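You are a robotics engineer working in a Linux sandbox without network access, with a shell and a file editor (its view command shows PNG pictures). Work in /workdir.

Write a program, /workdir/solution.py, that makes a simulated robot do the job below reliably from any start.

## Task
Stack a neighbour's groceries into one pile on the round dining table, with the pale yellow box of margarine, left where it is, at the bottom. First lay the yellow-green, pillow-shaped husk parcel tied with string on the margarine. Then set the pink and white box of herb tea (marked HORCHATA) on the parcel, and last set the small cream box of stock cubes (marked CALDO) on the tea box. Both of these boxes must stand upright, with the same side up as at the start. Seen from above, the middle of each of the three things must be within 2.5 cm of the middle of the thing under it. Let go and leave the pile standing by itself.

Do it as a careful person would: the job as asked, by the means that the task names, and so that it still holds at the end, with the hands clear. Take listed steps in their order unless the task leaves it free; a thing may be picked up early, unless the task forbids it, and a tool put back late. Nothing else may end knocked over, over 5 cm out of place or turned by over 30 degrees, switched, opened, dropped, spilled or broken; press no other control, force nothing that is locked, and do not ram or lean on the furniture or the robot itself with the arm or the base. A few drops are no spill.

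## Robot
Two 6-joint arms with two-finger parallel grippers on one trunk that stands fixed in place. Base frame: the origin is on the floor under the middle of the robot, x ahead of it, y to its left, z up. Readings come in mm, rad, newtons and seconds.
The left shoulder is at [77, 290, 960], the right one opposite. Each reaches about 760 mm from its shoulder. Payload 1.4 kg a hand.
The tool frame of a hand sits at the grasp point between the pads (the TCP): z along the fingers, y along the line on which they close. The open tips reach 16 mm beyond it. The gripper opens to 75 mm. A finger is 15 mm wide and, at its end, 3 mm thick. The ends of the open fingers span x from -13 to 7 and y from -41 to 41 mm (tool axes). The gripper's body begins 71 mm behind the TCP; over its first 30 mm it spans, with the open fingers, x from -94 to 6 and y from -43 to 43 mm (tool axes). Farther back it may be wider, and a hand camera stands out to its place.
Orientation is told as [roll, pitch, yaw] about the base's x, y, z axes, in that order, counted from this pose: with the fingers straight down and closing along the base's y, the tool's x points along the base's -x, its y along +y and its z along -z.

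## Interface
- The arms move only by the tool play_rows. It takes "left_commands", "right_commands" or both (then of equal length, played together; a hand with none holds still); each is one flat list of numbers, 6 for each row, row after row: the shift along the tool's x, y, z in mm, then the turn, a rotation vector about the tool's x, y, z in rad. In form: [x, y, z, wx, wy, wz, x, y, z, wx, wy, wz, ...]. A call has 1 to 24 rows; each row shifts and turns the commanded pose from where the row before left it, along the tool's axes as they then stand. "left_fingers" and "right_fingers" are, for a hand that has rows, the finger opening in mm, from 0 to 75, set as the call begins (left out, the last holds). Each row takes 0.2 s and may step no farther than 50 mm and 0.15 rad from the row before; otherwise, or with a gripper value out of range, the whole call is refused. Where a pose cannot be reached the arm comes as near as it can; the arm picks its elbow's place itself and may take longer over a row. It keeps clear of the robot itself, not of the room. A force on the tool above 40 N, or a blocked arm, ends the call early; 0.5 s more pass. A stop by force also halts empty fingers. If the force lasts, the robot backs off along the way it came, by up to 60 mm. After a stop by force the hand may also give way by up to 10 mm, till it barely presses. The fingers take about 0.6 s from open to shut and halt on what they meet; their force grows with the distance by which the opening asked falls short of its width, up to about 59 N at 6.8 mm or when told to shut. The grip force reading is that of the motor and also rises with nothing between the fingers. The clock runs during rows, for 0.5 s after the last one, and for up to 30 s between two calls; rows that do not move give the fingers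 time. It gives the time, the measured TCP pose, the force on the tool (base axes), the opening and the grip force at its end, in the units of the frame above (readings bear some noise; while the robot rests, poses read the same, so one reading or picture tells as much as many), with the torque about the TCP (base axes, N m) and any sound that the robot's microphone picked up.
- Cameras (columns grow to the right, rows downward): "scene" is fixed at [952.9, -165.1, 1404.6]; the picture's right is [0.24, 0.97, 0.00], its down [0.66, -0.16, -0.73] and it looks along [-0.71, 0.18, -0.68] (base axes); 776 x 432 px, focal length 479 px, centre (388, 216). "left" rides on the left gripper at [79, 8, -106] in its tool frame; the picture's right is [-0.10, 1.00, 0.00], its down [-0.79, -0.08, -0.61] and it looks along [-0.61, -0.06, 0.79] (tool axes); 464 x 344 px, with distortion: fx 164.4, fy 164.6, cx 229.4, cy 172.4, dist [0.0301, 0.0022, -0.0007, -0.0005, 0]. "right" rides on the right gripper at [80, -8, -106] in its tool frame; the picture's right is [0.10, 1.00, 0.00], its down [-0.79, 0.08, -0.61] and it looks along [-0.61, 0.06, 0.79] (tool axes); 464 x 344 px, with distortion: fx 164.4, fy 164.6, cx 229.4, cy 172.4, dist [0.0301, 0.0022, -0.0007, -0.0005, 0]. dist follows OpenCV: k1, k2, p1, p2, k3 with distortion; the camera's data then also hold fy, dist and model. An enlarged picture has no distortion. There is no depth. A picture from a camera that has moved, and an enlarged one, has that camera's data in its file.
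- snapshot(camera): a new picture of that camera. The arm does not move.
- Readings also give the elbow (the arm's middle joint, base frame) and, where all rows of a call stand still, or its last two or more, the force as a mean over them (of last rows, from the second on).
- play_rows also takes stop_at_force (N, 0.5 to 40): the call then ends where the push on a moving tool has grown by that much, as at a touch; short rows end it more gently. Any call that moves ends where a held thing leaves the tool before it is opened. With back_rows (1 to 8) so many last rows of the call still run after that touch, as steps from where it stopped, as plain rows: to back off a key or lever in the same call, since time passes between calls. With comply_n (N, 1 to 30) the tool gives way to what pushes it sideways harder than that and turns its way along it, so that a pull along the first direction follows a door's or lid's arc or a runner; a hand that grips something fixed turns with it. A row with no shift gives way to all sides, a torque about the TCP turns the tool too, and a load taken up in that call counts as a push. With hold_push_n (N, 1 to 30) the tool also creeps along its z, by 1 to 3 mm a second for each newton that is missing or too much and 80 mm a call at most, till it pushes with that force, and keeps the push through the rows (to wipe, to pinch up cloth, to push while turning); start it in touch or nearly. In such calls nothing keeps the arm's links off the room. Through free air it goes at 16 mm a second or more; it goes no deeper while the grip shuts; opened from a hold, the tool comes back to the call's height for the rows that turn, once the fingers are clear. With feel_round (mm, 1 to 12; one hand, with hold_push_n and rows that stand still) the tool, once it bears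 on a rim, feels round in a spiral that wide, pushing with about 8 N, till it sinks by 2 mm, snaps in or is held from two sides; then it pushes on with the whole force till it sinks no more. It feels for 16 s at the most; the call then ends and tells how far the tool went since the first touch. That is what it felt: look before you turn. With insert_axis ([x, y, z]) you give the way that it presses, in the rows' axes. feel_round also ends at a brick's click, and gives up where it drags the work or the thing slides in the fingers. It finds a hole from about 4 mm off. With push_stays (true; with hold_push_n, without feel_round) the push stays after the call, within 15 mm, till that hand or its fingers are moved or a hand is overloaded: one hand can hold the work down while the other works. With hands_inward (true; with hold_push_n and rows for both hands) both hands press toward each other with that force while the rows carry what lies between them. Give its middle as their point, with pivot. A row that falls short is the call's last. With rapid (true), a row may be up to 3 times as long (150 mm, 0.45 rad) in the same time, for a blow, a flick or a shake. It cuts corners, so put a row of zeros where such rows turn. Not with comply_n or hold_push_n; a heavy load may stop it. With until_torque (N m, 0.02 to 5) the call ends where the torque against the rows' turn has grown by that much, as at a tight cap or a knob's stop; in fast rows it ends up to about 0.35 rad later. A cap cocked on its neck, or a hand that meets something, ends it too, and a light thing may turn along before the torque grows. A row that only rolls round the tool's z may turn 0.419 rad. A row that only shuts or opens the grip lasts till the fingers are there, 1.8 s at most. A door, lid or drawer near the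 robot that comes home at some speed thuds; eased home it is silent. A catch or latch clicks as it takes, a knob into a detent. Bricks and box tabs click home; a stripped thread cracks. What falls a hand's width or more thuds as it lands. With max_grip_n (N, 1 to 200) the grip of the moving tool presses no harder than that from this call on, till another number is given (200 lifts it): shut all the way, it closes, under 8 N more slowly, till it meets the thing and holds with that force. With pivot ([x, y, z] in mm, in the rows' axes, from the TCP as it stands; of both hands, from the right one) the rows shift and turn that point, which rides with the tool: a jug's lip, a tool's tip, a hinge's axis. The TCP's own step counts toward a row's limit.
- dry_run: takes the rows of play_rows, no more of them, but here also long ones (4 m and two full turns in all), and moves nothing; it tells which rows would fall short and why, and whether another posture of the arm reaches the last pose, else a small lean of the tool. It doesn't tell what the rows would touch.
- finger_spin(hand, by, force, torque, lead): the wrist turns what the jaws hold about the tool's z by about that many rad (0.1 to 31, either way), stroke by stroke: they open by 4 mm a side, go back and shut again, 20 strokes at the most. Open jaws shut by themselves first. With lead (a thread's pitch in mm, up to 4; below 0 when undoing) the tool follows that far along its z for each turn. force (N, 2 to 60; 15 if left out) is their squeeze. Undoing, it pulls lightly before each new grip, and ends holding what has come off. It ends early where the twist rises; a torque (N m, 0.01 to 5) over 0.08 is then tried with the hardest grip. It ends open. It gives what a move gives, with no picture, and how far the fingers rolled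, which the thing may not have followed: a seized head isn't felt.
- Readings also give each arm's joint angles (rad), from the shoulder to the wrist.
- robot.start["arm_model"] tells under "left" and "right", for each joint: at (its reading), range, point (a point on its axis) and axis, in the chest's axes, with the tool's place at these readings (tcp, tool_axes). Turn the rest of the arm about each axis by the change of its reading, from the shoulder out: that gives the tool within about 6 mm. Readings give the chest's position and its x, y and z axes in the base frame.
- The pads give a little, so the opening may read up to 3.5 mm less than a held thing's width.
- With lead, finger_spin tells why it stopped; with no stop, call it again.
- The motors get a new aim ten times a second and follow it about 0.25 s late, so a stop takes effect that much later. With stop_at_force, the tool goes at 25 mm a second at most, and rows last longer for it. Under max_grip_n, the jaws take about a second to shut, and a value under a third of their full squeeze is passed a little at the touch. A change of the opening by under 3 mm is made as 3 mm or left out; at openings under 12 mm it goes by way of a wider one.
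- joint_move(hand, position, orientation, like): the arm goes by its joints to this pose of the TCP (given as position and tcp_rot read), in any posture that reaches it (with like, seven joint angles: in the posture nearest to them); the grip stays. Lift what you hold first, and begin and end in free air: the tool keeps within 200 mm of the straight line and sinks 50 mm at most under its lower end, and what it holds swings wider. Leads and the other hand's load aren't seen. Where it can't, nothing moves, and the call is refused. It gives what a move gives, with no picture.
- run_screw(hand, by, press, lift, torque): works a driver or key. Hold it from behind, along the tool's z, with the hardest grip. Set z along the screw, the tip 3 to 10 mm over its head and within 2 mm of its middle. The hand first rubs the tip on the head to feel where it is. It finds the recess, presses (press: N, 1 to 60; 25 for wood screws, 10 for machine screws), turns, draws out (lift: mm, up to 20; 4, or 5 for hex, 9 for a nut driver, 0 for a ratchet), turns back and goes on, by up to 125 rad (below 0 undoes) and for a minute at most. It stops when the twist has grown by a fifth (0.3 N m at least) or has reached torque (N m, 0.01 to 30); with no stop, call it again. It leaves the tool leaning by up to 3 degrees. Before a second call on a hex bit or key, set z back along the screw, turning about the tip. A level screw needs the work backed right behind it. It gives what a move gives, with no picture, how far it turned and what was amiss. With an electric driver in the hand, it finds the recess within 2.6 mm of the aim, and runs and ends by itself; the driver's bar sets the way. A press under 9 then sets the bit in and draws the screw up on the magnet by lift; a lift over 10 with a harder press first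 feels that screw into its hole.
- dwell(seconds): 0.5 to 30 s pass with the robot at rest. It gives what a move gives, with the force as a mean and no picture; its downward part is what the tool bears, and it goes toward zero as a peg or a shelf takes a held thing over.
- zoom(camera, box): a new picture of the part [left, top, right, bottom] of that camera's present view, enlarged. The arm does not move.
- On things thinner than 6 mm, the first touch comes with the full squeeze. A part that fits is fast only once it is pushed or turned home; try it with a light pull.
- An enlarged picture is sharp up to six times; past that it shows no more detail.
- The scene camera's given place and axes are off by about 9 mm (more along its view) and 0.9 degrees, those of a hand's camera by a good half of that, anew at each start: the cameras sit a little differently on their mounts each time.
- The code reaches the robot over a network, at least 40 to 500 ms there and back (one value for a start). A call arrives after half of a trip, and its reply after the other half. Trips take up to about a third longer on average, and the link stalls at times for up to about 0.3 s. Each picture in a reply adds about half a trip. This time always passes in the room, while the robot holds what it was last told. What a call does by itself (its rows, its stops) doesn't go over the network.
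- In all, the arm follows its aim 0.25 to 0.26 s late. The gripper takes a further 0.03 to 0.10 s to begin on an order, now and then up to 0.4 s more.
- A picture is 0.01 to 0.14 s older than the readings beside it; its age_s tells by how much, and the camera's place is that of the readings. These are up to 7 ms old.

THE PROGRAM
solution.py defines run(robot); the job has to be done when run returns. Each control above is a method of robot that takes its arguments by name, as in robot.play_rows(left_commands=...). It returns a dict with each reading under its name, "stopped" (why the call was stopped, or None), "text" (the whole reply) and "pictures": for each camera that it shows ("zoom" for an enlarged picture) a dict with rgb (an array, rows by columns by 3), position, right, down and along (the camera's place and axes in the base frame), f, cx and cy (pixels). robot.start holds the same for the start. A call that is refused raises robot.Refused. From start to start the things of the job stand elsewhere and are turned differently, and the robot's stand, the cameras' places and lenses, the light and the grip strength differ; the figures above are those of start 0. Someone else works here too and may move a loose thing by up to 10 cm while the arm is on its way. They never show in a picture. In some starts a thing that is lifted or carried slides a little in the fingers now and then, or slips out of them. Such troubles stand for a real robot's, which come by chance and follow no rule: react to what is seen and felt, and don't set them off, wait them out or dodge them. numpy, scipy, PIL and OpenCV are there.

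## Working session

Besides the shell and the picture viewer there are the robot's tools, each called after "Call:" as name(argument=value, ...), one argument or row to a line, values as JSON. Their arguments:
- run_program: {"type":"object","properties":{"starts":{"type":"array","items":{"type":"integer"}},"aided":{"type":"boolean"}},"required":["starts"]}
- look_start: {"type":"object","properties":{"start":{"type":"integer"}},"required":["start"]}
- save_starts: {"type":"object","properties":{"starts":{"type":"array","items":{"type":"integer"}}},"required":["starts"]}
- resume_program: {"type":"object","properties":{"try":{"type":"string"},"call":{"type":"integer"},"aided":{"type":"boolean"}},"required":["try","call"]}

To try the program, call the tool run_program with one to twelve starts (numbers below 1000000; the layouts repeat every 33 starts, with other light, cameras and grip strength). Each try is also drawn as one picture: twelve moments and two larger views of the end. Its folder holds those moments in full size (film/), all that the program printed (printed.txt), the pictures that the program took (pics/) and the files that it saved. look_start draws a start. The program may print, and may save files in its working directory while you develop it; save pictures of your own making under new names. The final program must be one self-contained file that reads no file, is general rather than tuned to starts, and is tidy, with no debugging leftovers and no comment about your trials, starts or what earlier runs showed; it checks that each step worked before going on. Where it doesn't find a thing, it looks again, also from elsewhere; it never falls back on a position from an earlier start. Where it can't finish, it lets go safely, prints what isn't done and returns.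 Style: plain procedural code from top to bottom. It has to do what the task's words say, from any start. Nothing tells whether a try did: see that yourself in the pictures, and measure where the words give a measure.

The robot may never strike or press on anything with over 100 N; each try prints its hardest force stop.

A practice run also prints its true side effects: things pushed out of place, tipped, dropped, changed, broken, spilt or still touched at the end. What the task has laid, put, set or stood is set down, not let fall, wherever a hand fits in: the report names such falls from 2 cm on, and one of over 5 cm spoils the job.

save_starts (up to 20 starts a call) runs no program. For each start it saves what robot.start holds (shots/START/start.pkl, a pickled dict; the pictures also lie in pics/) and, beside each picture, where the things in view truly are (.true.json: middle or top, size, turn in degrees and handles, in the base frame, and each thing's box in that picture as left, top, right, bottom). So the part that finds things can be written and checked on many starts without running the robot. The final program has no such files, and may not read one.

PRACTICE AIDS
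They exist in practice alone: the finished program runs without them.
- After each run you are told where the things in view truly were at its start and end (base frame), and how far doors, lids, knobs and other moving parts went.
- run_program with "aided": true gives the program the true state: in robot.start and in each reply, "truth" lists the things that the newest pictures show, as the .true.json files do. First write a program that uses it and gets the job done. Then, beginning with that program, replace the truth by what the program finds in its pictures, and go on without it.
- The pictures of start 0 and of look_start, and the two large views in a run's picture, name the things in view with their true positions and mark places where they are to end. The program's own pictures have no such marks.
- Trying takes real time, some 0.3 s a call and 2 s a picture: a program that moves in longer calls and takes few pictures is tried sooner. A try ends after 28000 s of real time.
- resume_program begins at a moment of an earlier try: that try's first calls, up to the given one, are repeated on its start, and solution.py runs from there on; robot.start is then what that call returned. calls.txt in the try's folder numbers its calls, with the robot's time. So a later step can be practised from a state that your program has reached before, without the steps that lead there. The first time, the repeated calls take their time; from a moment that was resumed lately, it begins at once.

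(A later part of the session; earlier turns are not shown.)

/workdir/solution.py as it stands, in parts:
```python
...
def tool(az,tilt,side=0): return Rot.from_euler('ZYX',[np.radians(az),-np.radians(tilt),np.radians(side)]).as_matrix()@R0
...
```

Call:
run_program(
  starts=[0],
)

```text
start 0: the program ran to its end; ended at 20 s after 18 calls; force stops 0; side effects: none; picture: runs/004_start0/film.png
truly, at the start (base frame, mm): humita in its husk middle [576.0, -172.0, 774.0], turned -45.0 degrees; box of margarine middle [516.0, -21.0, 782.0], turned -45.0 degrees; box of herb tea middle [412.0, 117.0, 795.0], turned -45.0 degrees; box of stock cubes middle [545.0, 38.0, 785.0], turned -45.0 degrees
truly, at the end (base frame, mm): humita in its husk middle [576.0, -172.0, 774.0], turned -45.0 degrees; box of margarine middle [516.0, -21.0, 782.0], turned -45.0 degrees; box of herb tea middle [412.0, 117.0, 795.0], turned -45.0 degrees; box of stock cubes middle [545.0, 38.0, 785.0], turned -45.0 degrees
cmd [ 400. -330.  930.] err [-1.1 -1.2  1.6] [-0.11 -0.29 -0.11] [-8.5, 0.3, -1.6] None 4.26 2.7
2.254441499710083
cmd [ 400. -330.  930.] err [10.8 -1.9 -5. ] [  0.09 -29.4   -0.11] [-6.1, -0.3, -2.1] None 3.01 5.3
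2.371244192123413
cmd [ 400. -330.  930.] err [ 0.4  2.  -4.3] [  0.58 -25.36   0.34] [5.8, 0.4, 1.3] None 5.79 9.6
2.4450271129608154
cmd [ 400. -330.  930.] err [-0.5  2.1 -5.1] [  0.5  -25.19   0.1 ] [5.4, -0.3, 1.4] None 2.66 12.0
2.250736951828003
cmd [ 450. -330.  930.] err [-5.   0.4 23.6] [ -0.23 -26.18  -0.04] [-1.4, 1.8, 4.5] None 6.37 16.8
2.879281520843506
cmd [ 450. -330.  930.] err [-5.   0.4 23.5] [ -0.19 -26.16  -0.06] [-0.5, 1.5, 1.5] None 2.85 19.3
2.2607216835021973
```

```bash
cd /workdir; cat > dev/grip.py <<'E'
import pickle,numpy as np,cv2,itertools
from scipy.spatial.transform import Rotation as Rot
R0=np.diag([-1.,1,-1])
L=pickle.load(open('runs/004_start0/log.pkl','rb'))
def px(c,P):
    d=P-c['position'];return np.stack([c['cx']+c['f']*(d@c['right'])/(d@c['along']),c['cy']+c['f']*(d@c['down'])/(d@c['along'])],-1)
out=[]
for r,z,h in L:
    c=z['pictures']['zoom'];im=(255*(c['rgb'][:,:,::-1]/255.)**0.6).astype(np.uint8).copy()
    p=np.array(r['right_position']);R=Rot.from_euler('xyz',r['right_tcp_rot']).as_matrix()@R0
    def box(lo,hi,col):
        C=np.array(list(itertools.product(*zip(lo,hi))),float);u=px(c,p+C@R.T)
        for i in range(8):
            for b in(1,2,4):
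                if not i&b: cv2.line(im,tuple(u[i].round().astype(int)),tuple(u[i|b].round().astype(int)),col,1,cv2.LINE_AA)
    w=r['right_gripper_width']/2
    box((-94,-43,-101),(6,43,-71),(0,0,255))
    box((-13,w,0),(7,w+3,16),(0,255,0));box((-13,-w-3,0),(7,-w,16),(0,255,0))
    box((78,-10,-108),(82,-6,-104),(255,0,0))
    out.append(im[:,100:680])
cv2.imwrite('dev/v.png',np.vstack([np.hstack(out[i:i+3]) for i in(0,3)]))
E
python3 dev/grip.py
```

```text
(no output)
```

View /workdir/dev/v.png

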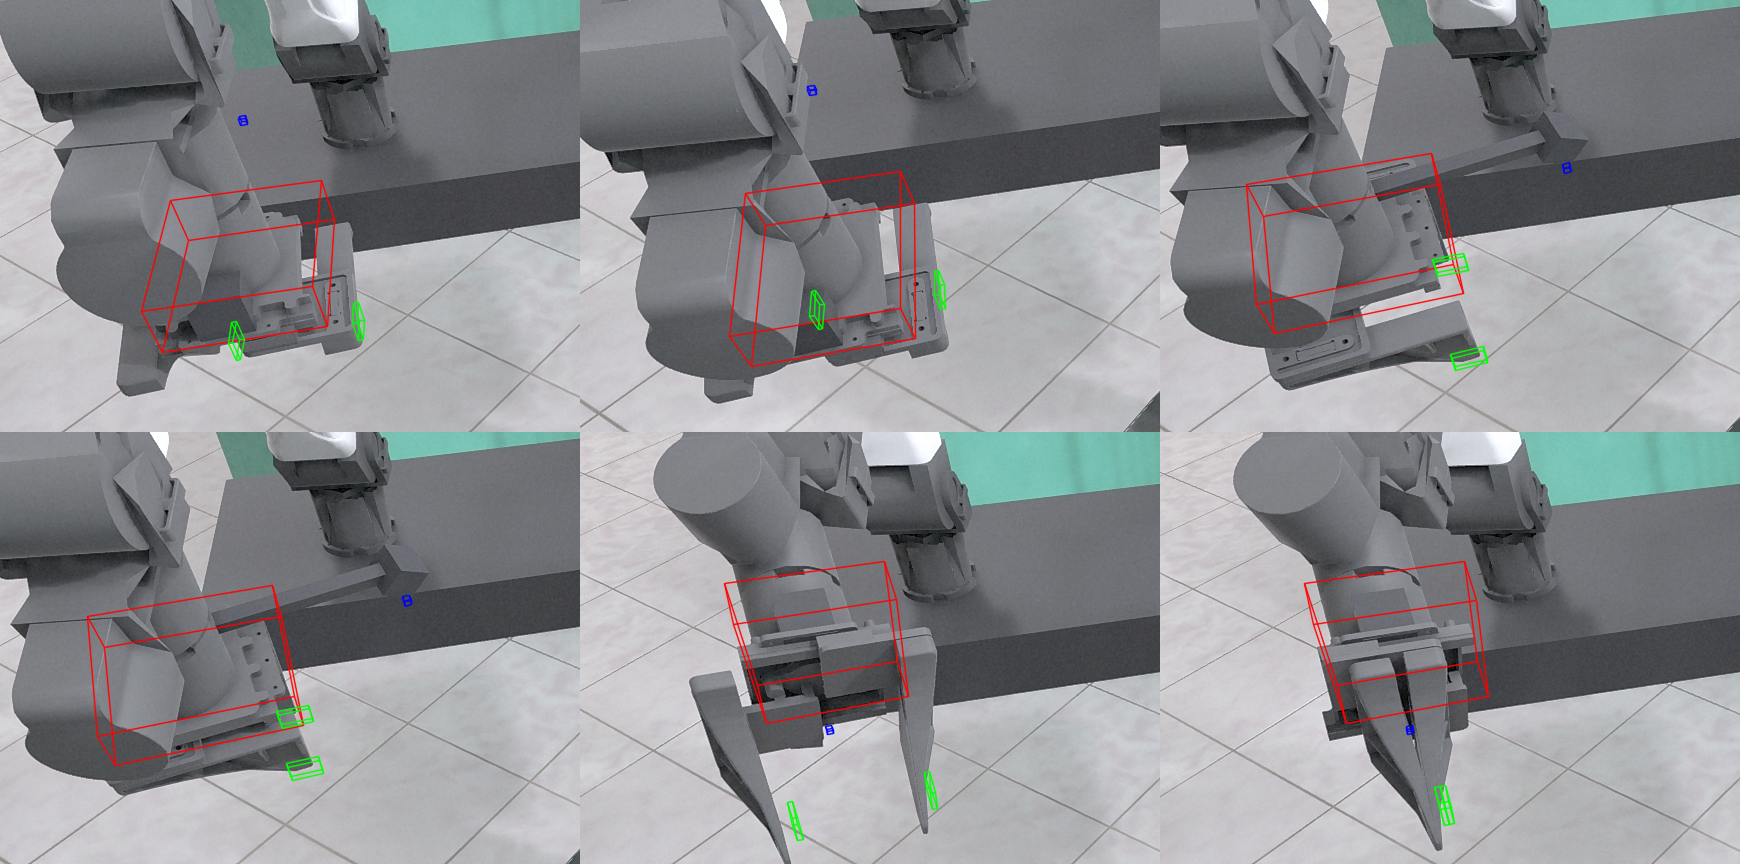

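```bash
cd /workdir; cat > dev/tips.py <<'E'
import pickle,numpy as np,cv2,os
from scipy.spatial.transform import Rotation as Rot
R0=np.diag([-1.,1,-1])
out=[]
for s,h in [(0,'right'),(1,'right'),(2,'right'),(3,'right'),(4,'right'),(5,'right'),(22,'right'),(27,'right'),(0,'left'),(1,'left'),(2,'left'),(3,'left'),(4,'left'),(5,'left'),(22,'left'),(27,'left')]:
    d=pickle.load(open(f'shots/{s}/start.pkl','rb'));c=d['pictures'][h]
    p=np.array(d[h+'_position']);R=Rot.from_euler('xyz',d[h+'_tcp_rot']).as_matrix()@R0
    print(s,h,((c['position']-p)@R).round(1),(c['along']@R).round(3),(c['right']@R).round(3),c['f'],c['fy'],c['cx'],c['cy'],c['dist'],c['rgb'].shape)
    im=(255*(c['rgb'][:,:,::-1]/255.)**0.6).astype(np.uint8)
    im=cv2.resize(im[130:250,160:300],None,fx=3,fy=3,interpolation=cv2.INTER_CUBIC)
    for y in(-37.5,37.5):
      for x,z in((6,16),(6,-60),(-3,16)):
        q=p+R@[x,y,z]-c['position'];u=c['cx']+c['f']*(q@c['right'])/(q@c['along']);v=c['cy']+c['f']*(q@c['down'])/(q@c['along'])
        cv2.circle(im,(int((u-160+.5)*3),int((v-130+.5)*3)),2,(0,0,255),-1)
    out.append(im)
cv2.imwrite('dev/v.png',np.vstack([np.hstack(out[i:i+4]) for i in(0,4,8,12)]))
E
python3 dev/tips.py
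```

```text
0 right [  79.    -7.4 -106.2] [-0.61   0.059  0.791] [0.098 0.995 0.001] 164.4 164.6 229.4 172.4 [ 0.0301  0.0022 -0.0007 -0.0005  0.    ] (344, 464, 3)
1 right [  79.2   -7.  -105.9] [-0.608  0.059  0.792] [0.097 0.995 0.   ] 164.4 164.6 229.4 172.4 [ 0.0301  0.0022 -0.0007 -0.0005  0.    ] (344, 464, 3)
2 right [  78.5   -7.7 -106.2] [-0.608  0.063  0.792] [ 0.101  0.995 -0.002] 164.4 164.6 229.4 172.4 [ 0.0301  0.0022 -0.0007 -0.0005  0.    ] (344, 464, 3)
3 right [  79.1   -7.3 -106.1] [-0.609  0.059  0.791] [0.099 0.995 0.001] 164.4 164.6 229.4 172.4 [ 0.0301  0.0022 -0.0007 -0.0005  0.    ] (344, 464, 3)
4 right [  77.8   -7.1 -104.4] [-0.609  0.06   0.791] [ 0.097  0.995 -0.   ] 164.4 164.6 229.4 172.4 [ 0.0301  0.0022 -0.0007 -0.0005  0.    ] (344, 464, 3)
5 right [  79.9   -8.2 -105.6] [-0.609  0.059  0.791] [0.096 0.995 0.   ] 164.4 164.6 229.4 172.4 [ 0.0301  0.0022 -0.0007 -0.0005  0.    ] (344, 464, 3)
22 right [  79.2   -8.4 -105.8] [-0.61   0.061  0.79 ] [ 0.096  0.995 -0.002] 164.4 164.6 229.4 172.4 [ 0.0301  0.0022 -0.0007 -0.0005  0.    ] (344, 464, 3)
27 right [  80.1   -7.5 -106.3] [-0.608  0.061  0.791] [ 0.098  0.995 -0.002] 164.4 164.6 229.4 172.4 [ 0.0301  0.0022 -0.0007 -0.0005  0.    ] (344, 464, 3)
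0 left [  78.2    8.6 -106.3] [-0.609 -0.059  0.791] [-0.097  0.995 -0.   ] 164.4 164.6 229.4 172.4 [ 0.0301  0.0022 -0.0007 -0.0005  0.    ] (344, 464, 3)
1 left [  79.3    9.4 -106. ] [-0.609 -0.059  0.791] [-0.096  0.995 -0.   ] 164.4 164.6 229.4 172.4 [ 0.0301  0.0022 -0.0007 -0.0005  0.    ] (344, 464, 3)
2 left [  78.2    8.6 -106.2] [-0.609 -0.058  0.791] [-0.094  0.995 -0.   ] 164.4 164.6 229.4 172.4 [ 0.0301  0.0022 -0.0007 -0.0005  0.    ] (344, 464, 3)
3 left [  79.3    9.3 -106.2] [-0.609 -0.061  0.791] [-0.097  0.995  0.002] 164.4 164.6 229.4 172.4 [ 0.0301  0.0022 -0.0007 -0.0005  0.    ] (344, 464, 3)
4 left [  80.3    9.8 -106.2] [-0.608 -0.06   0.791] [-0.097  0.995 -0.   ] 164.4 164.6 229.4 172.4 [ 0.0301  0.0022 -0.0007 -0.0005  0.    ] (344, 464, 3)
5 left [  79.5    6.5 -106.1] [-0.609 -0.06   0.791] [-0.098  0.995  0.   ] 164.4 164.6 229.4 172.4 [ 0.0301  0.0022 -0.0007 -0.0005  0.    ] (344, 464, 3)
22 left [  78.3    6.8 -106. ] [-0.609 -0.06   0.791] [-0.1    0.995 -0.002] 164.4 164.6 229.4 172.4 [ 0.0301  0.0022 -0.0007 -0.0005  0.    ] (344, 464, 3)
27 left [  80.5    8.6 -106.2] [-0.608 -0.059  0.792] [-0.099  0.995 -0.001] 164.4 164.6 229.4 172.4 [ 0.0301  0.0022 -0.0007 -0.0005  0.    ] (344, 464, 3)
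```

View /workdir/dev/v.png

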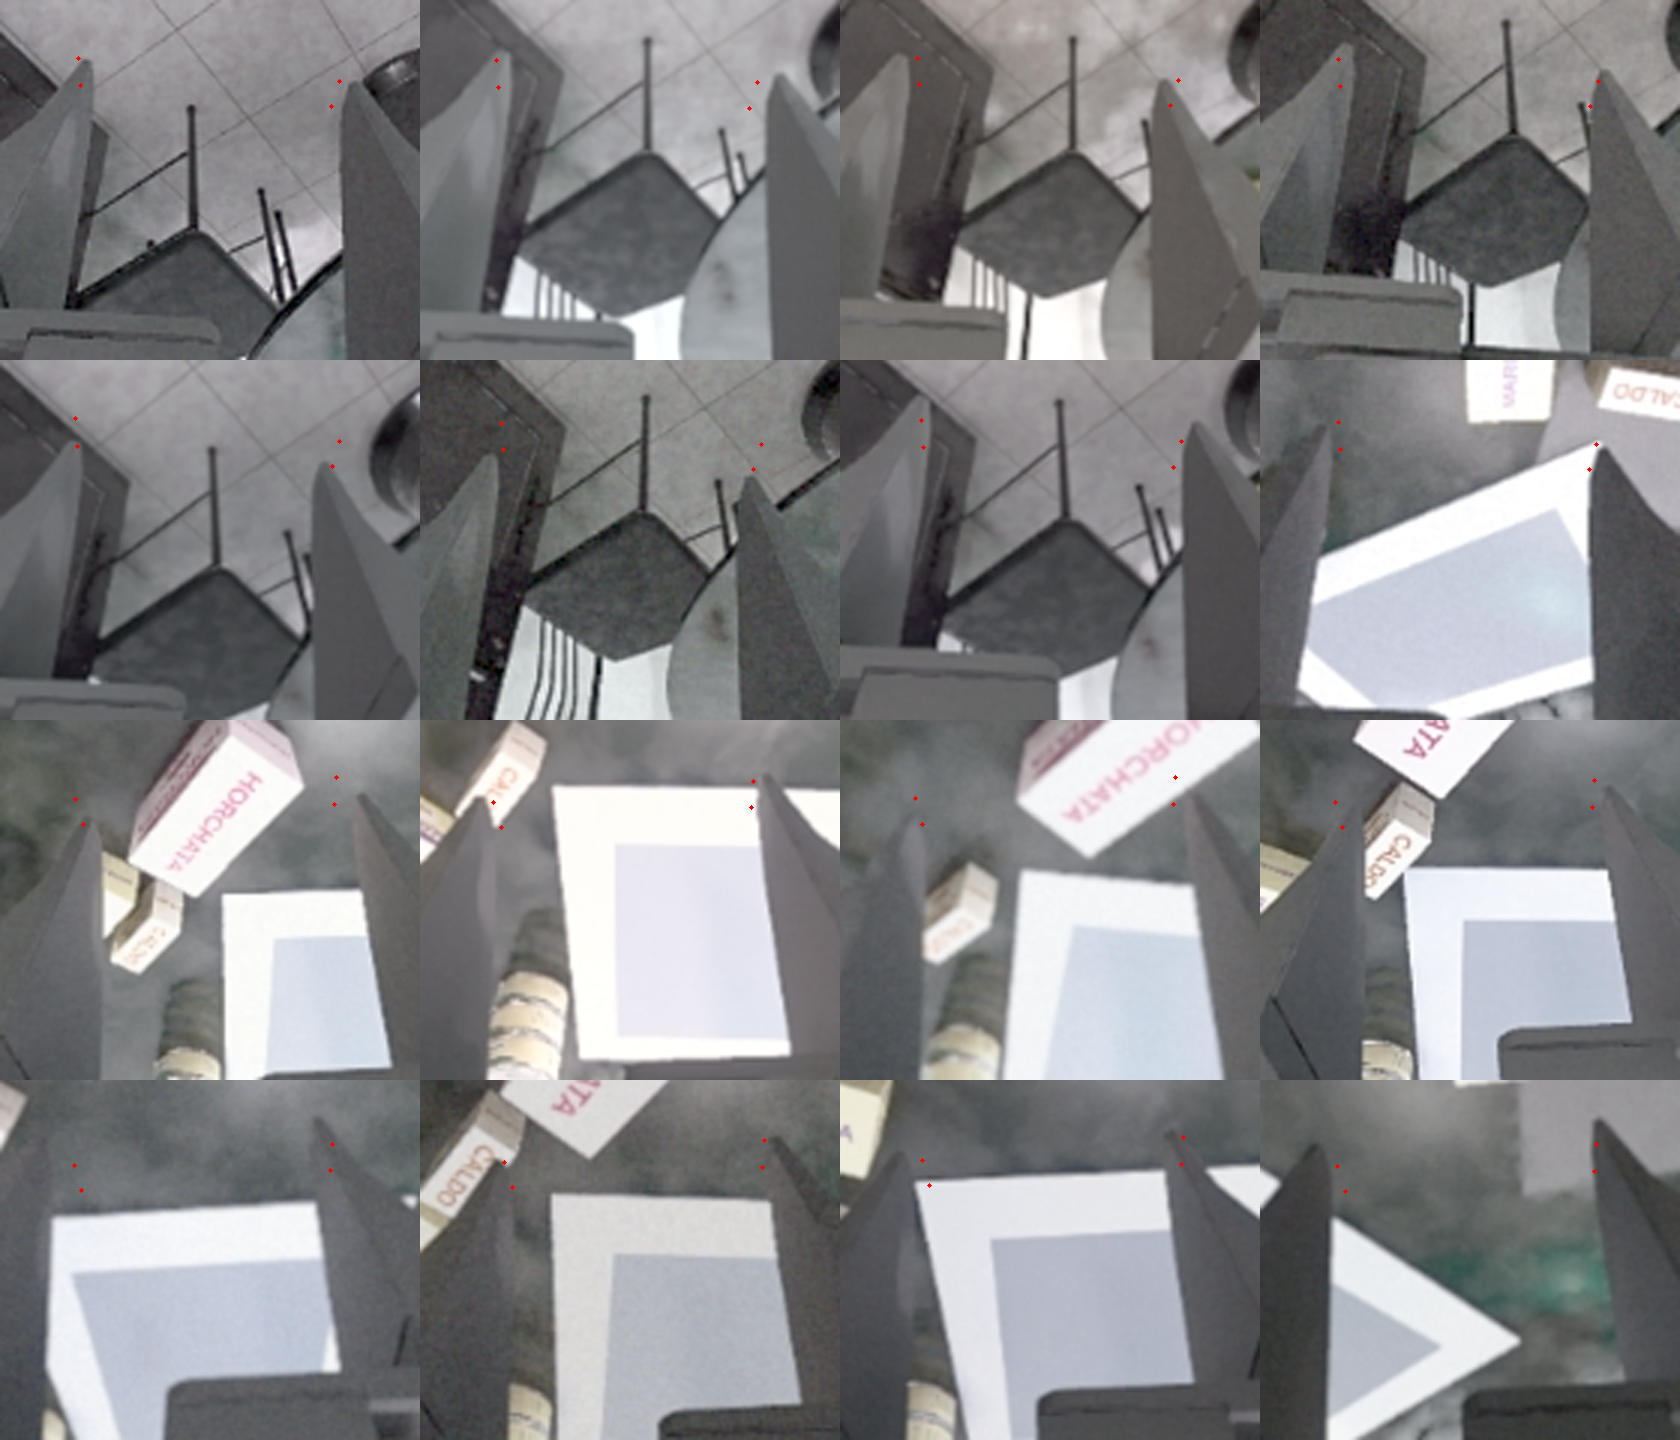

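```bash
cd /workdir
cat > dev/col.py <<'E'
import pickle,json,os,numpy as np,cv2
S=sorted(int(x) for x in os.listdir('shots'))
def px(c,P):
    d=P-c['position'];return np.stack([c['cx']+c['f']*(d@c['right'])/(d@c['along']),c['cy']+c['f']*(d@c['down'])/(d@c['along'])],-1)
for s in S:
    d=pickle.load(open(f'shots/{s}/start.pkl','rb'));c=d['pictures']['scene'];im=c['rgb'].astype(np.float32)
    T=json.load(open(f'shots/{s}/pics/000_scene.true.json'))['things'][:4]
    L=np.log(im+8);m=(im.max(2)<245)&(im.min(2)>40)
    g=np.median((L-L.mean(2,keepdims=True))[m],0)
    o=f'{s:2d} w{np.percentile(im.mean(2),99):4.0f} {(g*100).round().astype(int)}'.ljust(26)
    for t in T:
        a=np.radians(t['yaw']);R=np.array([[np.cos(a),-np.sin(a),0],[np.sin(a),np.cos(a),0],[0,0,1]])
        G=np.array([(x,y,.5) for x in np.linspace(-.3,.3,9) for y in np.linspace(-.2,.2,5)])*t['size']@R.T+t['centre']
        u=px(c,G).astype(int);u=np.clip(u,0,[775,431]);v=im[u[:,1],u[:,0]];v=np.median(v[v.sum(1)>=np.median(v.sum(1))],0)
        l=np.log(v+8)-g
        o+=f' | {v.mean():3.0f} y{100*((l[0]+l[1])/2-l[2]):4.0f} r{100*(l[0]-l[1]):3.0f}'
    print(o)
E
python3 dev/col.py
```

```text
 0 w 253 [-2 -1  3]        | 198 y  37 r -2 | 243 y  17 r -1 | 255 y   4 r  0 | 255 y   4 r  0
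 1 w 254 [ 0 -2  2]        | 208 y  36 r -2 | 246 y  12 r -1 | 252 y   2 r -0 | 254 y   4 r -2
 2 w 247 [ 1 -1  0]        | 211 y  35 r -2 | 246 y  11 r -2 | 251 y  -1 r -0 | 251 y   0 r -2
 3 w 247 [-3  0  3]        | 207 y  33 r -1 | 245 y  16 r  2 | 255 y   4 r  2 | 203 y   7 r  3
 4 w 255 [-3 -2  4]        | 224 y  39 r -0 | 255 y   6 r  1 | 254 y   6 r  2 | 255 y   6 r  1
 5 w 246 [ 1 -1 -1]        | 190 y  35 r -0 | 243 y   6 r  0 | 244 y  -0 r  3 | 248 y   4 r -0
 6 w 246 [-2 -1  2]        | 198 y  36 r -0 | 239 y  16 r  2 | 251 y   3 r  4 | 246 y   7 r  5
 8 w 254 [ 3 -1 -2]        | 237 y  18 r -5 | 254 y  -4 r -5 | 254 y  -4 r -5 |  67 y   9 r -1
 9 w 255 [ 6  0 -6]        | 214 y  34 r -1 | 250 y  -2 r -6 | 255 y  -8 r -6 | 252 y  -5 r -6
10 w 255 [-1 -1  0]        | 225 y  36 r -1 | 251 y   5 r  0 | 255 y   1 r  0 | 254 y   2 r  0
11 w 242 [ 4 -1 -3]        | 188 y  36 r -3 | 234 y  16 r -1 | 236 y  -2 r  4 | 246 y   3 r -3
12 w 246 [-2 -2  3]        | 186 y  35 r  1 | 219 y  24 r  1 | 237 y   2 r  4 | 238 y   7 r  1
13 w 250 [0 0 0]           | 188 y  39 r -0 | 244 y  12 r  0 | 254 y  -0 r -0 | 253 y   2 r -1
14 w 255 [ 3 -1 -2]        | 232 y  26 r -4 | 255 y  -3 r -3 | 255 y  -3 r -3 | 255 y  -3 r -3
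15 w 251 [ 4 -1 -3]        | 205 y  37 r -2 | 243 y   7 r -3 | 251 y  -4 r -3 | 247 y   0 r -2
16 w 244 [ 0  1 -1]        | 193 y  40 r -1 | 240 y   7 r  0 | 245 y   0 r  1 | 113 y   3 r 10
17 w 255 [ 4  1 -5]        | 218 y  36 r -1 | 251 y  -3 r -2 | 255 y  -8 r -2 | 255 y  -8 r -2
18 w 239 [-2  0  2]        | 213 y  28 r  1 | 235 y   8 r -1 | 237 y   0 r  2 | 239 y   2 r  0
19 w 255 [ 0 -1  1]        | 218 y  33 r -2 | 250 y   7 r -1 | 255 y   1 r -1 | 255 y   2 r -1
20 w 253 [ 5 -2 -4]        | 190 y  39 r -0 | 231 y  20 r -4 | 252 y  -5 r -6 | 248 y   3 r -7
21 w 243 [ 9 -4 -5]        | 207 y  35 r -2 | 237 y   5 r -6 | 239 y  -3 r -3 | 242 y  -2 r -5
22 w 224 [-1 -2  3]        | 173 y  35 r  2 | 205 y  20 r  3 | 226 y   3 r  4 |  66 y  14 r  6
23 w 188 [ 5 -2 -4]        | 161 y  33 r -1 | 187 y   5 r -1 | 189 y  -1 r -2 | 105 y  -2 r -1
24 w 250 [ 2  0 -1]        | 196 y  39 r -0 | 249 y   5 r -1 | 254 y  -3 r -1 | 253 y   0 r -1
25 w 237 [-4  0  4]        | 193 y  36 r  1 | 238 y   8 r  4 | 239 y   4 r  4 | 232 y   8 r  6
26 w 246 [ 3 -2 -2]        | 199 y  37 r -0 | 231 y  15 r -1 | 241 y   0 r  4 | 241 y   6 r  1
27 w 253 [-1 -2  3]        | 189 y  41 r -1 | 238 y  18 r -0 | 255 y   4 r -1 | 254 y   5 r -1
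28 w 255 [ 5 -1 -4]        | 236 y  18 r -6 | 255 y  -7 r -6 | 255 y  -7 r -6 | 254 y  -5 r -6
29 w 255 [ 2 -1 -2]        | 228 y  35 r -3 | 238 y  19 r -3 | 245 y  -2 r  3 | 255 y  -2 r -3
30 w 245 [ 1 -2  1]        | 172 y  39 r -2 | 223 y  17 r -0 | 234 y   0 r  2 | 241 y   8 r  1
31 w 255 [ 1  0 -2]        | 223 y  36 r -1 | 253 y  -0 r -1 | 255 y  -2 r -1 | 255 y  -2 r -1
32 w 254 [ 0 -2  1]        | 188 y  37 r  0 | 230 y  19 r  1 | 254 y   2 r -0 | 249 y   6 r  1
```

```bash
cd /workdir; cat > dev/geo.py <<'E'
import pickle,json,numpy as np,cv2
def cam(s): return pickle.load(open(f'shots/{s}/start.pkl','rb'))['pictures']['scene']
def ray(c,u,v):
    d=c['along']+c['right']*(u-c['cx'])/c['f']+c['down']*(v-c['cy'])/c['f'];return d/np.linalg.norm(d)
def hit(c,u,v,z):
    d=ray(c,u,v);return c['position']+d*(z-c['position'][2])/d[2]
def tri(obs):
    A=np.zeros((3,3));b=np.zeros(3)
    for s,u,v in obs:
        c=cam(s);d=ray(c,u,v);M=np.eye(3)-np.outer(d,d);A+=M;b+=M@c['position']
    return np.linalg.solve(A,b).round()
print('platform front-left top',tri([(0,563,114),(9,362,105),(13,327,92),(16,358,99),(19,641,185)]))
print('platform front-right top',tri([(0,138,172),(19,252,195),(14,350,413),(2,238,180),(8,244,190)]))
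print('platform front-right bottom',tri([(0,146,200),(19,256,213),(2,245,206),(8,254,224)]))
from scipy.optimize import least_squares
for s,pts in [(3,[(295,90),(310,150),(350,215),(560,290),(650,255),(715,190),(729,130),(690,55),(620,10)]),(14,[(300,130),(340,65),(460,19),(600,35),(690,95),(724,170),(690,260),(600,305),(520,316)])]:
    c=cam(s);P=np.array([hit(c,u,v,760)[:2] for u,v in pts])
    r=least_squares(lambda x:np.linalg.norm(P-x[:2],axis=1)-x[2],[700,100,500]);print(s,r.x.round(),r.fun.round())
E
python3 dev/geo.py
```

```text
platform front-left top [167. 426. 850.]
platform front-right top [ 136. -438.  850.]
platform front-right bottom [ 134. -438.  780.]
3 [787. 305. 567.] [ 15. -14.  -4.  14. -10.  -8.   8.  11. -13.]
14 [747. 206. 556.] [  9.  -2. -14.   9.   7.  -3.  -5.  -7.   6.]
```

```bash
cd /workdir
cat > dev/kin.py <<'E'
import numpy as np
from scipy.spatial.transform import Rotation
TABLE_Z=760.
SIZES={'margarine':(110.,60.,45.),'parcel':(100.,55.,28.),'tea':(120.,60.,70.),'cubes':(70.,30.,50.)}
FINGERS_DOWN=np.diag([-1.,1.,-1.])
UP=np.array([0.,0.,1.])
def frame(R=np.eye(3),p=(0,0,0)):
    T=np.eye(4);T[:3,:3]=R;T[:3,3]=p;return T
def rot(axes,deg): return Rotation.from_euler(axes,deg,degrees=True).as_matrix()
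def apply(T,P): return P@np.swapaxes(T[...,:3,:3],-1,-2)+T[...,None,:3,3]
def arm_geometry(start,hand):
    m=start['arm_model'][hand]
    pt=np.array(m['point'])+start['chest position'];ax=np.array(m['axis']);R=np.array(m['tool_axes']).T
    tcp=np.array(m['tcp'])+start['chest position']
    wrist=pt[6]+ax[6]*((pt[5]-pt[6])@ax[6])
    arm=dict(base=np.array([*pt[0,:2],pt[1,2]]),offset=np.linalg.norm((pt[1]-pt[0])[:2]),upper=np.linalg.norm(pt[3]-pt[1]),fore=np.linalg.norm(pt[4]-pt[3]),
             neck=np.linalg.norm(wrist-pt[4]),wrist=(wrist-tcp)@R)
    a,_,_=arm_angles(arm,frame(R,tcp)[None])
    j=[0,1,3,4,5,6]
    side=np.cross(UP,[np.cos(a[0,0]),np.sin(a[0,0]),0])
    sign=np.sign([ax[0]@UP,ax[1]@side,ax[3]@side,ax[4]@side,ax[5]@np.cross(R[:,2],side),ax[6]@R[:,2]])
    arm['limits']=np.sort(a[0][:,None]+sign[:,None]*(np.array(m['range'])[j]-np.array(m['at'])[j,None]),axis=1)
    arm['zero']=a[0]-sign*np.array(m['at'])[j];arm['sign']=sign
    return arm
def arm_angles(arm,T):
    wrist=apply(T,arm['wrist'][None])[:,0]
    d=wrist-arm['base'];turn=np.arctan2(d[:,1],d[:,0])
    out=np.stack([np.cos(turn),np.sin(turn),0*turn],1);side=np.cross(UP,out)
    z=T[:,:3,2]
    lean=np.arcsin(np.clip((z*side).sum(1),-1,1))
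    pitch=np.arctan2((z*out).sum(1),z[:,2])%(2*np.pi)
    r=(d*out).sum(1)-arm['offset']-arm['neck']*np.sin(pitch);h=d[:,2]-arm['neck']*np.cos(pitch)
    span=np.hypot(r,h);a,b=arm['upper'],arm['fore']
    bend=np.arccos(np.clip((span**2-a*a-b*b)/(2*a*b),-1,1))
    rise=np.arctan2(r,h)-np.arctan2(b*np.sin(bend),a+b*np.cos(bend))
    hinge=out*np.cos(pitch)[:,None]-UP*np.sin(pitch)[:,None]
    roll=np.arctan2(-(T[:,:3,1]*hinge).sum(1),(T[:,:3,0]*hinge).sum(1))
    shoulder=arm['base']+arm['offset']*out
    elbow=shoulder+a*(out*np.sin(rise)[:,None]+UP*np.cos(rise)[:,None])
    neck=shoulder+out*r[:,None]+UP*h[:,None]
    return np.stack([turn,rise,bend,pitch-rise-bend,lean,roll],1),a+b-span,np.stack([shoulder,elbow,neck,wrist],1)
def reach(arm,T):
    a,spare,_=arm_angles(arm,T)
    return np.minimum(spare,np.minimum(a-arm['limits'][:,0],arm['limits'][:,1]-a).min(1)*150)
def hand_spheres(opening):
    S=[]
    for z in(16,6,-6,-20,-34,-48,-62):
        t=16-z
        for x in np.linspace(-13-.9*t,7,2+t//25):
            for y in(-1,1): S.append((x,y*(opening/2+3+.27*t),z,0))
    nf=len(S);w=max(45,opening/2+24)-12
    S+=[(x,y,z,12) for x in np.linspace(-82,-4,5) for y in np.linspace(-w,w,6) for z in(-76,-92)]
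    S+=[(-44,0,z,r) for z,r in((-120,36),(-150,40),(-180,50))]
    S+=[(x,0,-122,9) for x in(10,30,50,70)]+[(87,0,-116,22)]
    return np.array(S,float),nf
def box_distance(P,T,size):
    q=np.abs((P-T[:3,3])@T[:3,:3])-np.array(size)/2
    return np.linalg.norm(np.maximum(q,0),axis=-1)+np.minimum(q.max(-1),0)
E
cat > dev/feas.py <<'E'
import sys;sys.path.insert(0,'dev')
from kin import *
import pickle,json,os
N={'humita in its husk':'parcel','box of margarine':'margarine','box of herb tea':'tea','box of stock cubes':'cubes'}
def truth(L):
    return {N[t['name']]:frame(rot('z',t['yaw']+90*(N[t['name']]=='parcel')),[*t['centre'][:2],sum(t['foot_top_z'])/2]) for t in L if t['name'] in N}
if __name__=='__main__':
  L=pickle.load(open('runs/004_start0/log.pkl','rb'));d=pickle.load(open('shots/0/start.pkl','rb'))
  arm=arm_geometry(d,'right');print(arm)
  for r,_,_ in L[::2]:
    a,s,_=arm_angles(arm,frame(rot('xyz',np.degrees(r['right_tcp_rot']))@FINGERS_DOWN,r['right_position'])[None])
    print(((a[0]-arm['zero'])*arm['sign']).round(3),r['right_joint angles'],s.round())
  for s in sorted(int(x) for x in os.listdir('shots')):
    d=pickle.load(open(f'shots/{s}/start.pkl','rb'));W=truth(json.load(open(f'shots/{s}/pics/000_scene.true.json'))['things'])
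    arms={h:arm_geometry(d,h) for h in('left','right')}
    top=805;o=f'{s:2d} '
    for k in('parcel','tea','cubes'):
        H=SIZES[k][2];gz={'parcel':2,'tea':10,'cubes':7}[k];adv={'parcel':6,'tea':0,'cubes':0}[k]
        S,nf=hand_spheres(min(75,SIZES[k][1]+18));opts=[]
        goal=np.array([*W['margarine'][:2,3],top+H/2])
        for h in arms:
          for flip in(0,180):
            for tilt in range(-30,66,5):
                R=rot('ZY',[flip,-tilt])@FINGERS_DOWN;G=frame(R,np.array([0,0,gz])-adv*R[:,2]);T=W[k]@G
                Ts=np.array([frame(p=(0,0,z))@T for z in(0,60)])
                m=reach(arms[h],Ts).min()
                if m<0: continue
                P=apply(Ts,S[:,:3]);cl=min((box_distance(P,W[j],SIZES[j])-S[:,3]).min() for j in W if j!=k)
                cl=min(cl,(P[:,nf:,2]-S[nf:,3]).min()-760)
                Tp=np.array([[frame(rot('z',y),goal+[0,0,z])@G for z in(0,30)] for y in range(0,360,10)])
                mp=reach(arms[h],Tp.reshape(-1,4,4)).reshape(-1,2).min(1).max()
                opts.append((min(m,mp,15)+min(cl,10)-abs(tilt)*.05,h[0],tilt,round(m),round(mp),round(cl)))
        o+=f'| {k} {max(opts)[1:] if opts else None}'.ljust(38)
        W[k]=frame(W['margarine'][:3,:3],goal);top+=H
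    print(o)
E
python3 dev/feas.py
```

```text
{'base': array([  60. , -300.2,  959.9]), 'offset': np.float64(19.981241202688086), 'upper': np.float64(264.02715769405233), 'fore': np.float64(252.23306682510918), 'neck': np.float64(74.00960354754145), 'wrist': array([-4.39747806e+01,  7.36657716e-03, -1.66294284e+02]), 'limits': array([[-2.58302472,  3.01948528],
       [-1.53563981,  2.05974019],
       [-0.20526295,  2.81415705],
       [-1.29593778,  1.77584222],
       [-1.53584927,  1.53593073],
       [-2.0595945 ,  2.0593855 ]]), 'zero': array([ 6.52755116e-05,  2.50194706e-04, -2.40172946e-01,  2.39952224e-01,
        1.57084073e+00, -1.04504093e-04]), 'sign': array([ 1.,  1.,  1.,  1., -1.,  1.])}
[-0.08   0.438  1.479  1.219  1.572 -0.078] [-0.082, 0.438, 0.0, 1.48, 1.218, 1.573, -0.079] [96.]
[-0.137  0.548  1.359  1.465  1.709  1.293] [-0.138, 0.548, 0.0, 1.36, 1.464, 1.709, 1.293] [79.]
[-0.207 -0.18   2.593 -0.475  1.196 -0.265] [-0.208, -0.18, 0.0, 2.594, -0.476, 1.194, -0.265] [318.]
 0 | parcel ('r', 20, 26, 25, 46)        | tea ('l', 30, 143, 27, 80)          | cubes ('l', 35, 68, 24, -16)        
 1 | parcel ('r', 15, 17, 83, 84)        | tea ('r', 0, 38, 38, 68)            | cubes ('r', -15, 26, 30, 14)        
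 2 | parcel ('r', 30, 67, 35, 43)        | tea ('l', 50, 55, 15, 31)           | cubes ('l', 55, 146, 16, 5)         
 3 | parcel ('r', 25, 46, 22, 21)        | tea ('l', -20, 44, 18, 26)          | cubes ('l', 30, 163, 20, 25)        
 4 | parcel ('r', 40, 32, 98, 32)        | tea ('l', -10, 74, 18, 18)          | cubes ('l', 25, 147, 22, 70)        
 5 | parcel ('r', 25, 28, 83, 68)        | tea ('r', -5, 40, 26, 51)           | cubes ('r', -25, 55, 31, 14)        
 6 | parcel ('r', 25, 23, 19, 68)        | tea ('l', 30, 64, 18, 80)           | cubes ('l', 35, 156, 17, 43)        
 8 | parcel ('r', 5, 22, 43, 66)         | tea ('r', 0, 55, 25, 102)           | cubes ('r', -20, 47, 32, 18)        
 9 | parcel ('r', 20, 118, 17, 46)       | tea ('l', -15, 56, 16, 36)          | cubes ('l', 35, 138, 50, 16)        
10 | parcel ('r', 0, 24, 37, 52)         | tea ('l', 15, 73, 35, 12)           | cubes ('l', -15, 54, 26, 31)        
11 | parcel ('r', 35, 21, 91, 44)        | tea ('r', -20, 38, 22, 26)          | cubes ('l', 35, 149, 25, 26)        
12 | parcel ('r', 0, 40, 51, 86)         | tea ('l', 0, 88, 39, 40)            | cubes ('l', 35, 57, 119, 5)         
13 | parcel ('r', 20, 39, 15, 36)        | tea ('r', 25, 25, 18, 49)           | cubes ('l', 45, 122, 35, 31)        
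14 | parcel ('r', 30, 22, 77, 34)        | tea ('r', -15, 20, 20, 65)          | cubes ('l', 40, 154, 18, 43)        
15 | parcel ('r', 15, 32, 102, 78)       | tea ('r', 0, 35, 46, 80)            | cubes ('l', 25, 126, 54, 2)         
16 | parcel ('r', 5, 17, 27, 86)         | tea ('l', -5, 89, 16, 41)           | cubes ('l', 25, 127, 25, 48)        
17 | parcel ('r', 0, 108, 41, 73)        | tea ('l', 40, 58, 17, 56)           | cubes ('l', 45, 26, 17, 31)         
18 | parcel ('r', -5, 16, 19, 20)        | tea ('r', -15, 44, 20, 8)           | cubes ('l', 30, 70, 20, 67)         
19 | parcel ('r', 15, 62, 18, 27)        | tea ('l', 0, 102, 15, 64)           | cubes ('l', 20, 149, 15, 19)        
20 | parcel ('r', 30, 23, 81, 56)        | tea ('l', 35, 36, 34, 68)           | cubes ('r', -20, 38, 16, 27)        
21 | parcel ('r', 30, 15, 36, 56)        | tea ('l', 50, 62, 23, 31)           | cubes ('l', 55, 150, 24, 5)         
22 | parcel ('r', 0, 53, 42, 86)         | tea ('l', 0, 103, 57, 86)           | cubes ('l', 50, 156, 140, -22)      
23 | parcel ('r', 15, 29, 39, 14)        | tea ('l', 0, 103, 33, 51)           | cubes ('l', 20, 141, 44, 15)        
24 | parcel ('r', 20, 28, 48, 79)        | tea ('l', -20, 64, 22, 26)          | cubes ('l', 30, 103, 27, 67)        
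25 | parcel ('r', 55, 4, 128, -7)        | tea ('l', 50, 55, 27, 31)           | cubes ('l', 55, 116, 28, 5)         
26 | parcel ('r', 0, 31, 47, 86)         | tea ('l', 0, 98, 21, 48)            | cubes ('r', 25, 20, 54, 12)         
27 | parcel ('r', 15, 51, 86, 1)         | tea ('r', 0, 62, 76, 109)           | cubes ('r', -20, 85, 52, 18)        
28 | parcel ('r', 25, 22, 36, 36)        | tea ('l', 40, 20, 108, 7)           | cubes ('l', -20, 54, 15, 63)        
29 | parcel ('r', 10, 24, 33, 12)        | tea ('l', 0, 90, 69, 51)            | cubes ('l', 45, 154, 136, -17)      
30 | parcel ('r', 20, 30, 73, 79)        | tea ('l', 0, 103, 33, 50)           | cubes ('l', 20, 148, 44, 13)        
31 | parcel ('r', 25, 140, 17, 49)       | tea ('l', -15, 68, 17, 38)          | cubes ('l', 30, 149, 27, 67)        
32 | parcel ('r', 25, 24, 90, 25)        | tea ('l', -10, 87, 16, 94)          | cubes ('l', 35, 148, 57, 19)        
```

```bash
cd /workdir
cat > solution.py <<'E'
import sys;sys.path.insert(0,'/workdir/dev')
from kin import *
from feas import truth
import pickle
def pose(r,h): return frame(rot('xyz',np.degrees(r[h+'_tcp_rot']))@FINGERS_DOWN,r[h+'_position'])
def px(c,P):
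    d=P-c['position'];return np.stack([c['cx']+c['f']*(d@c['right'])/(d@c['along']),c['cy']+c['f']*(d@c['down'])/(d@c['along'])],-1)
def run(robot):
    log=[];last=[robot.start];W=truth(robot.start['truth']);cam=robot.start['pictures']['scene']
    arms={h:arm_geometry(robot.start,h) for h in('left','right')}
    def go(h,T,**k):
        A=pose(last[0],h);rv=Rotation.from_matrix(A[:3,:3].T@T[:3,:3]).as_rotvec();d=T[:3,3]-A[:3,3]
        n=min(24,int(max(np.linalg.norm(d)/35,np.linalg.norm(rv)/.12))+1);R=A[:3,:3];rows=[]
        for i in range(n):
            rows+=[*(R.T@d/n),*(rv/n)];R=R@Rotation.from_rotvec(rv/n).as_matrix()
        last[0]=r=robot.play_rows(**{h+'_commands':[float(x) for x in rows]},**k);B=pose(r,h)
        print(h,d.round(1),'err',(B-T)[:3,3].round(1),np.degrees(Rotation.from_matrix(B[:3,:3]@T[:3,:3].T).as_rotvec()).round(1),r['stopped'])
    def shot(tag,h):
        r=robot.snapshot(camera=h);log.append((tag,h,last[0],r))
    def zoom(tag,h,box):
        r=robot.zoom(camera=h,box=[int(b) for b in box]);log.append((tag,h,last[0],r))
    def around(P,m):
        u=px(cam,P);return [*np.maximum(u.min(0)-m,0),*np.minimum(u.max(0)+m,[776,432])]
    log.append(('start',None,robot.start,robot.start))
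    zoom('all','scene',around(np.array([T[:3,3] for T in W.values()]),55))
    zoom('parcelzoom','scene',around(W['parcel'][None,:3,3],40))
    def best(h,k,z,tilts):
        o=[]
        for flip in(0,180):
            for t in tilts:
                T=frame(p=(0,0,z))@W[k]@frame(rot('ZY',[flip,-t])@FINGERS_DOWN)
                o.append((min(reach(arms[h],np.array([T,frame(p=(0,0,-40))@T])).min(),20)-abs(t-25)*.05,len(o),T))
        return max(o)[2] if max(o)[0]>0 else None
    for h,ks in(('right',('parcel','margarine')),('left',('tea','cubes','margarine'))):
        home=pose(last[0],h)
        for k in ks:
            T=best(h,k,150,range(-20,60,5))
            if T is None: continue
            go(h,T);shot(k+'150',h)
            if k!='margarine':
                T=frame(p=(0,0,-55 if k!='parcel' else -75))@T;go(h,T);shot(k+'95',h)
                go(h,T);shot(k+'95b',h)
                go(h,frame(p=(0,0,70))@T)
            else: shot(k+'scene','scene')
        if h=='right': go(h,home)
    T=frame(rot('ZY',[0,-20])@FINGERS_DOWN,(540,250,900));go('left',frame(p=(0,0,50))@T);go('left',T)
    zoom('fingers75','left',[90,100,370,310]);shot('fingers75s','left')
    pickle.dump(log,open('log.pkl','wb'))
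E
```

```text
(no output)
```

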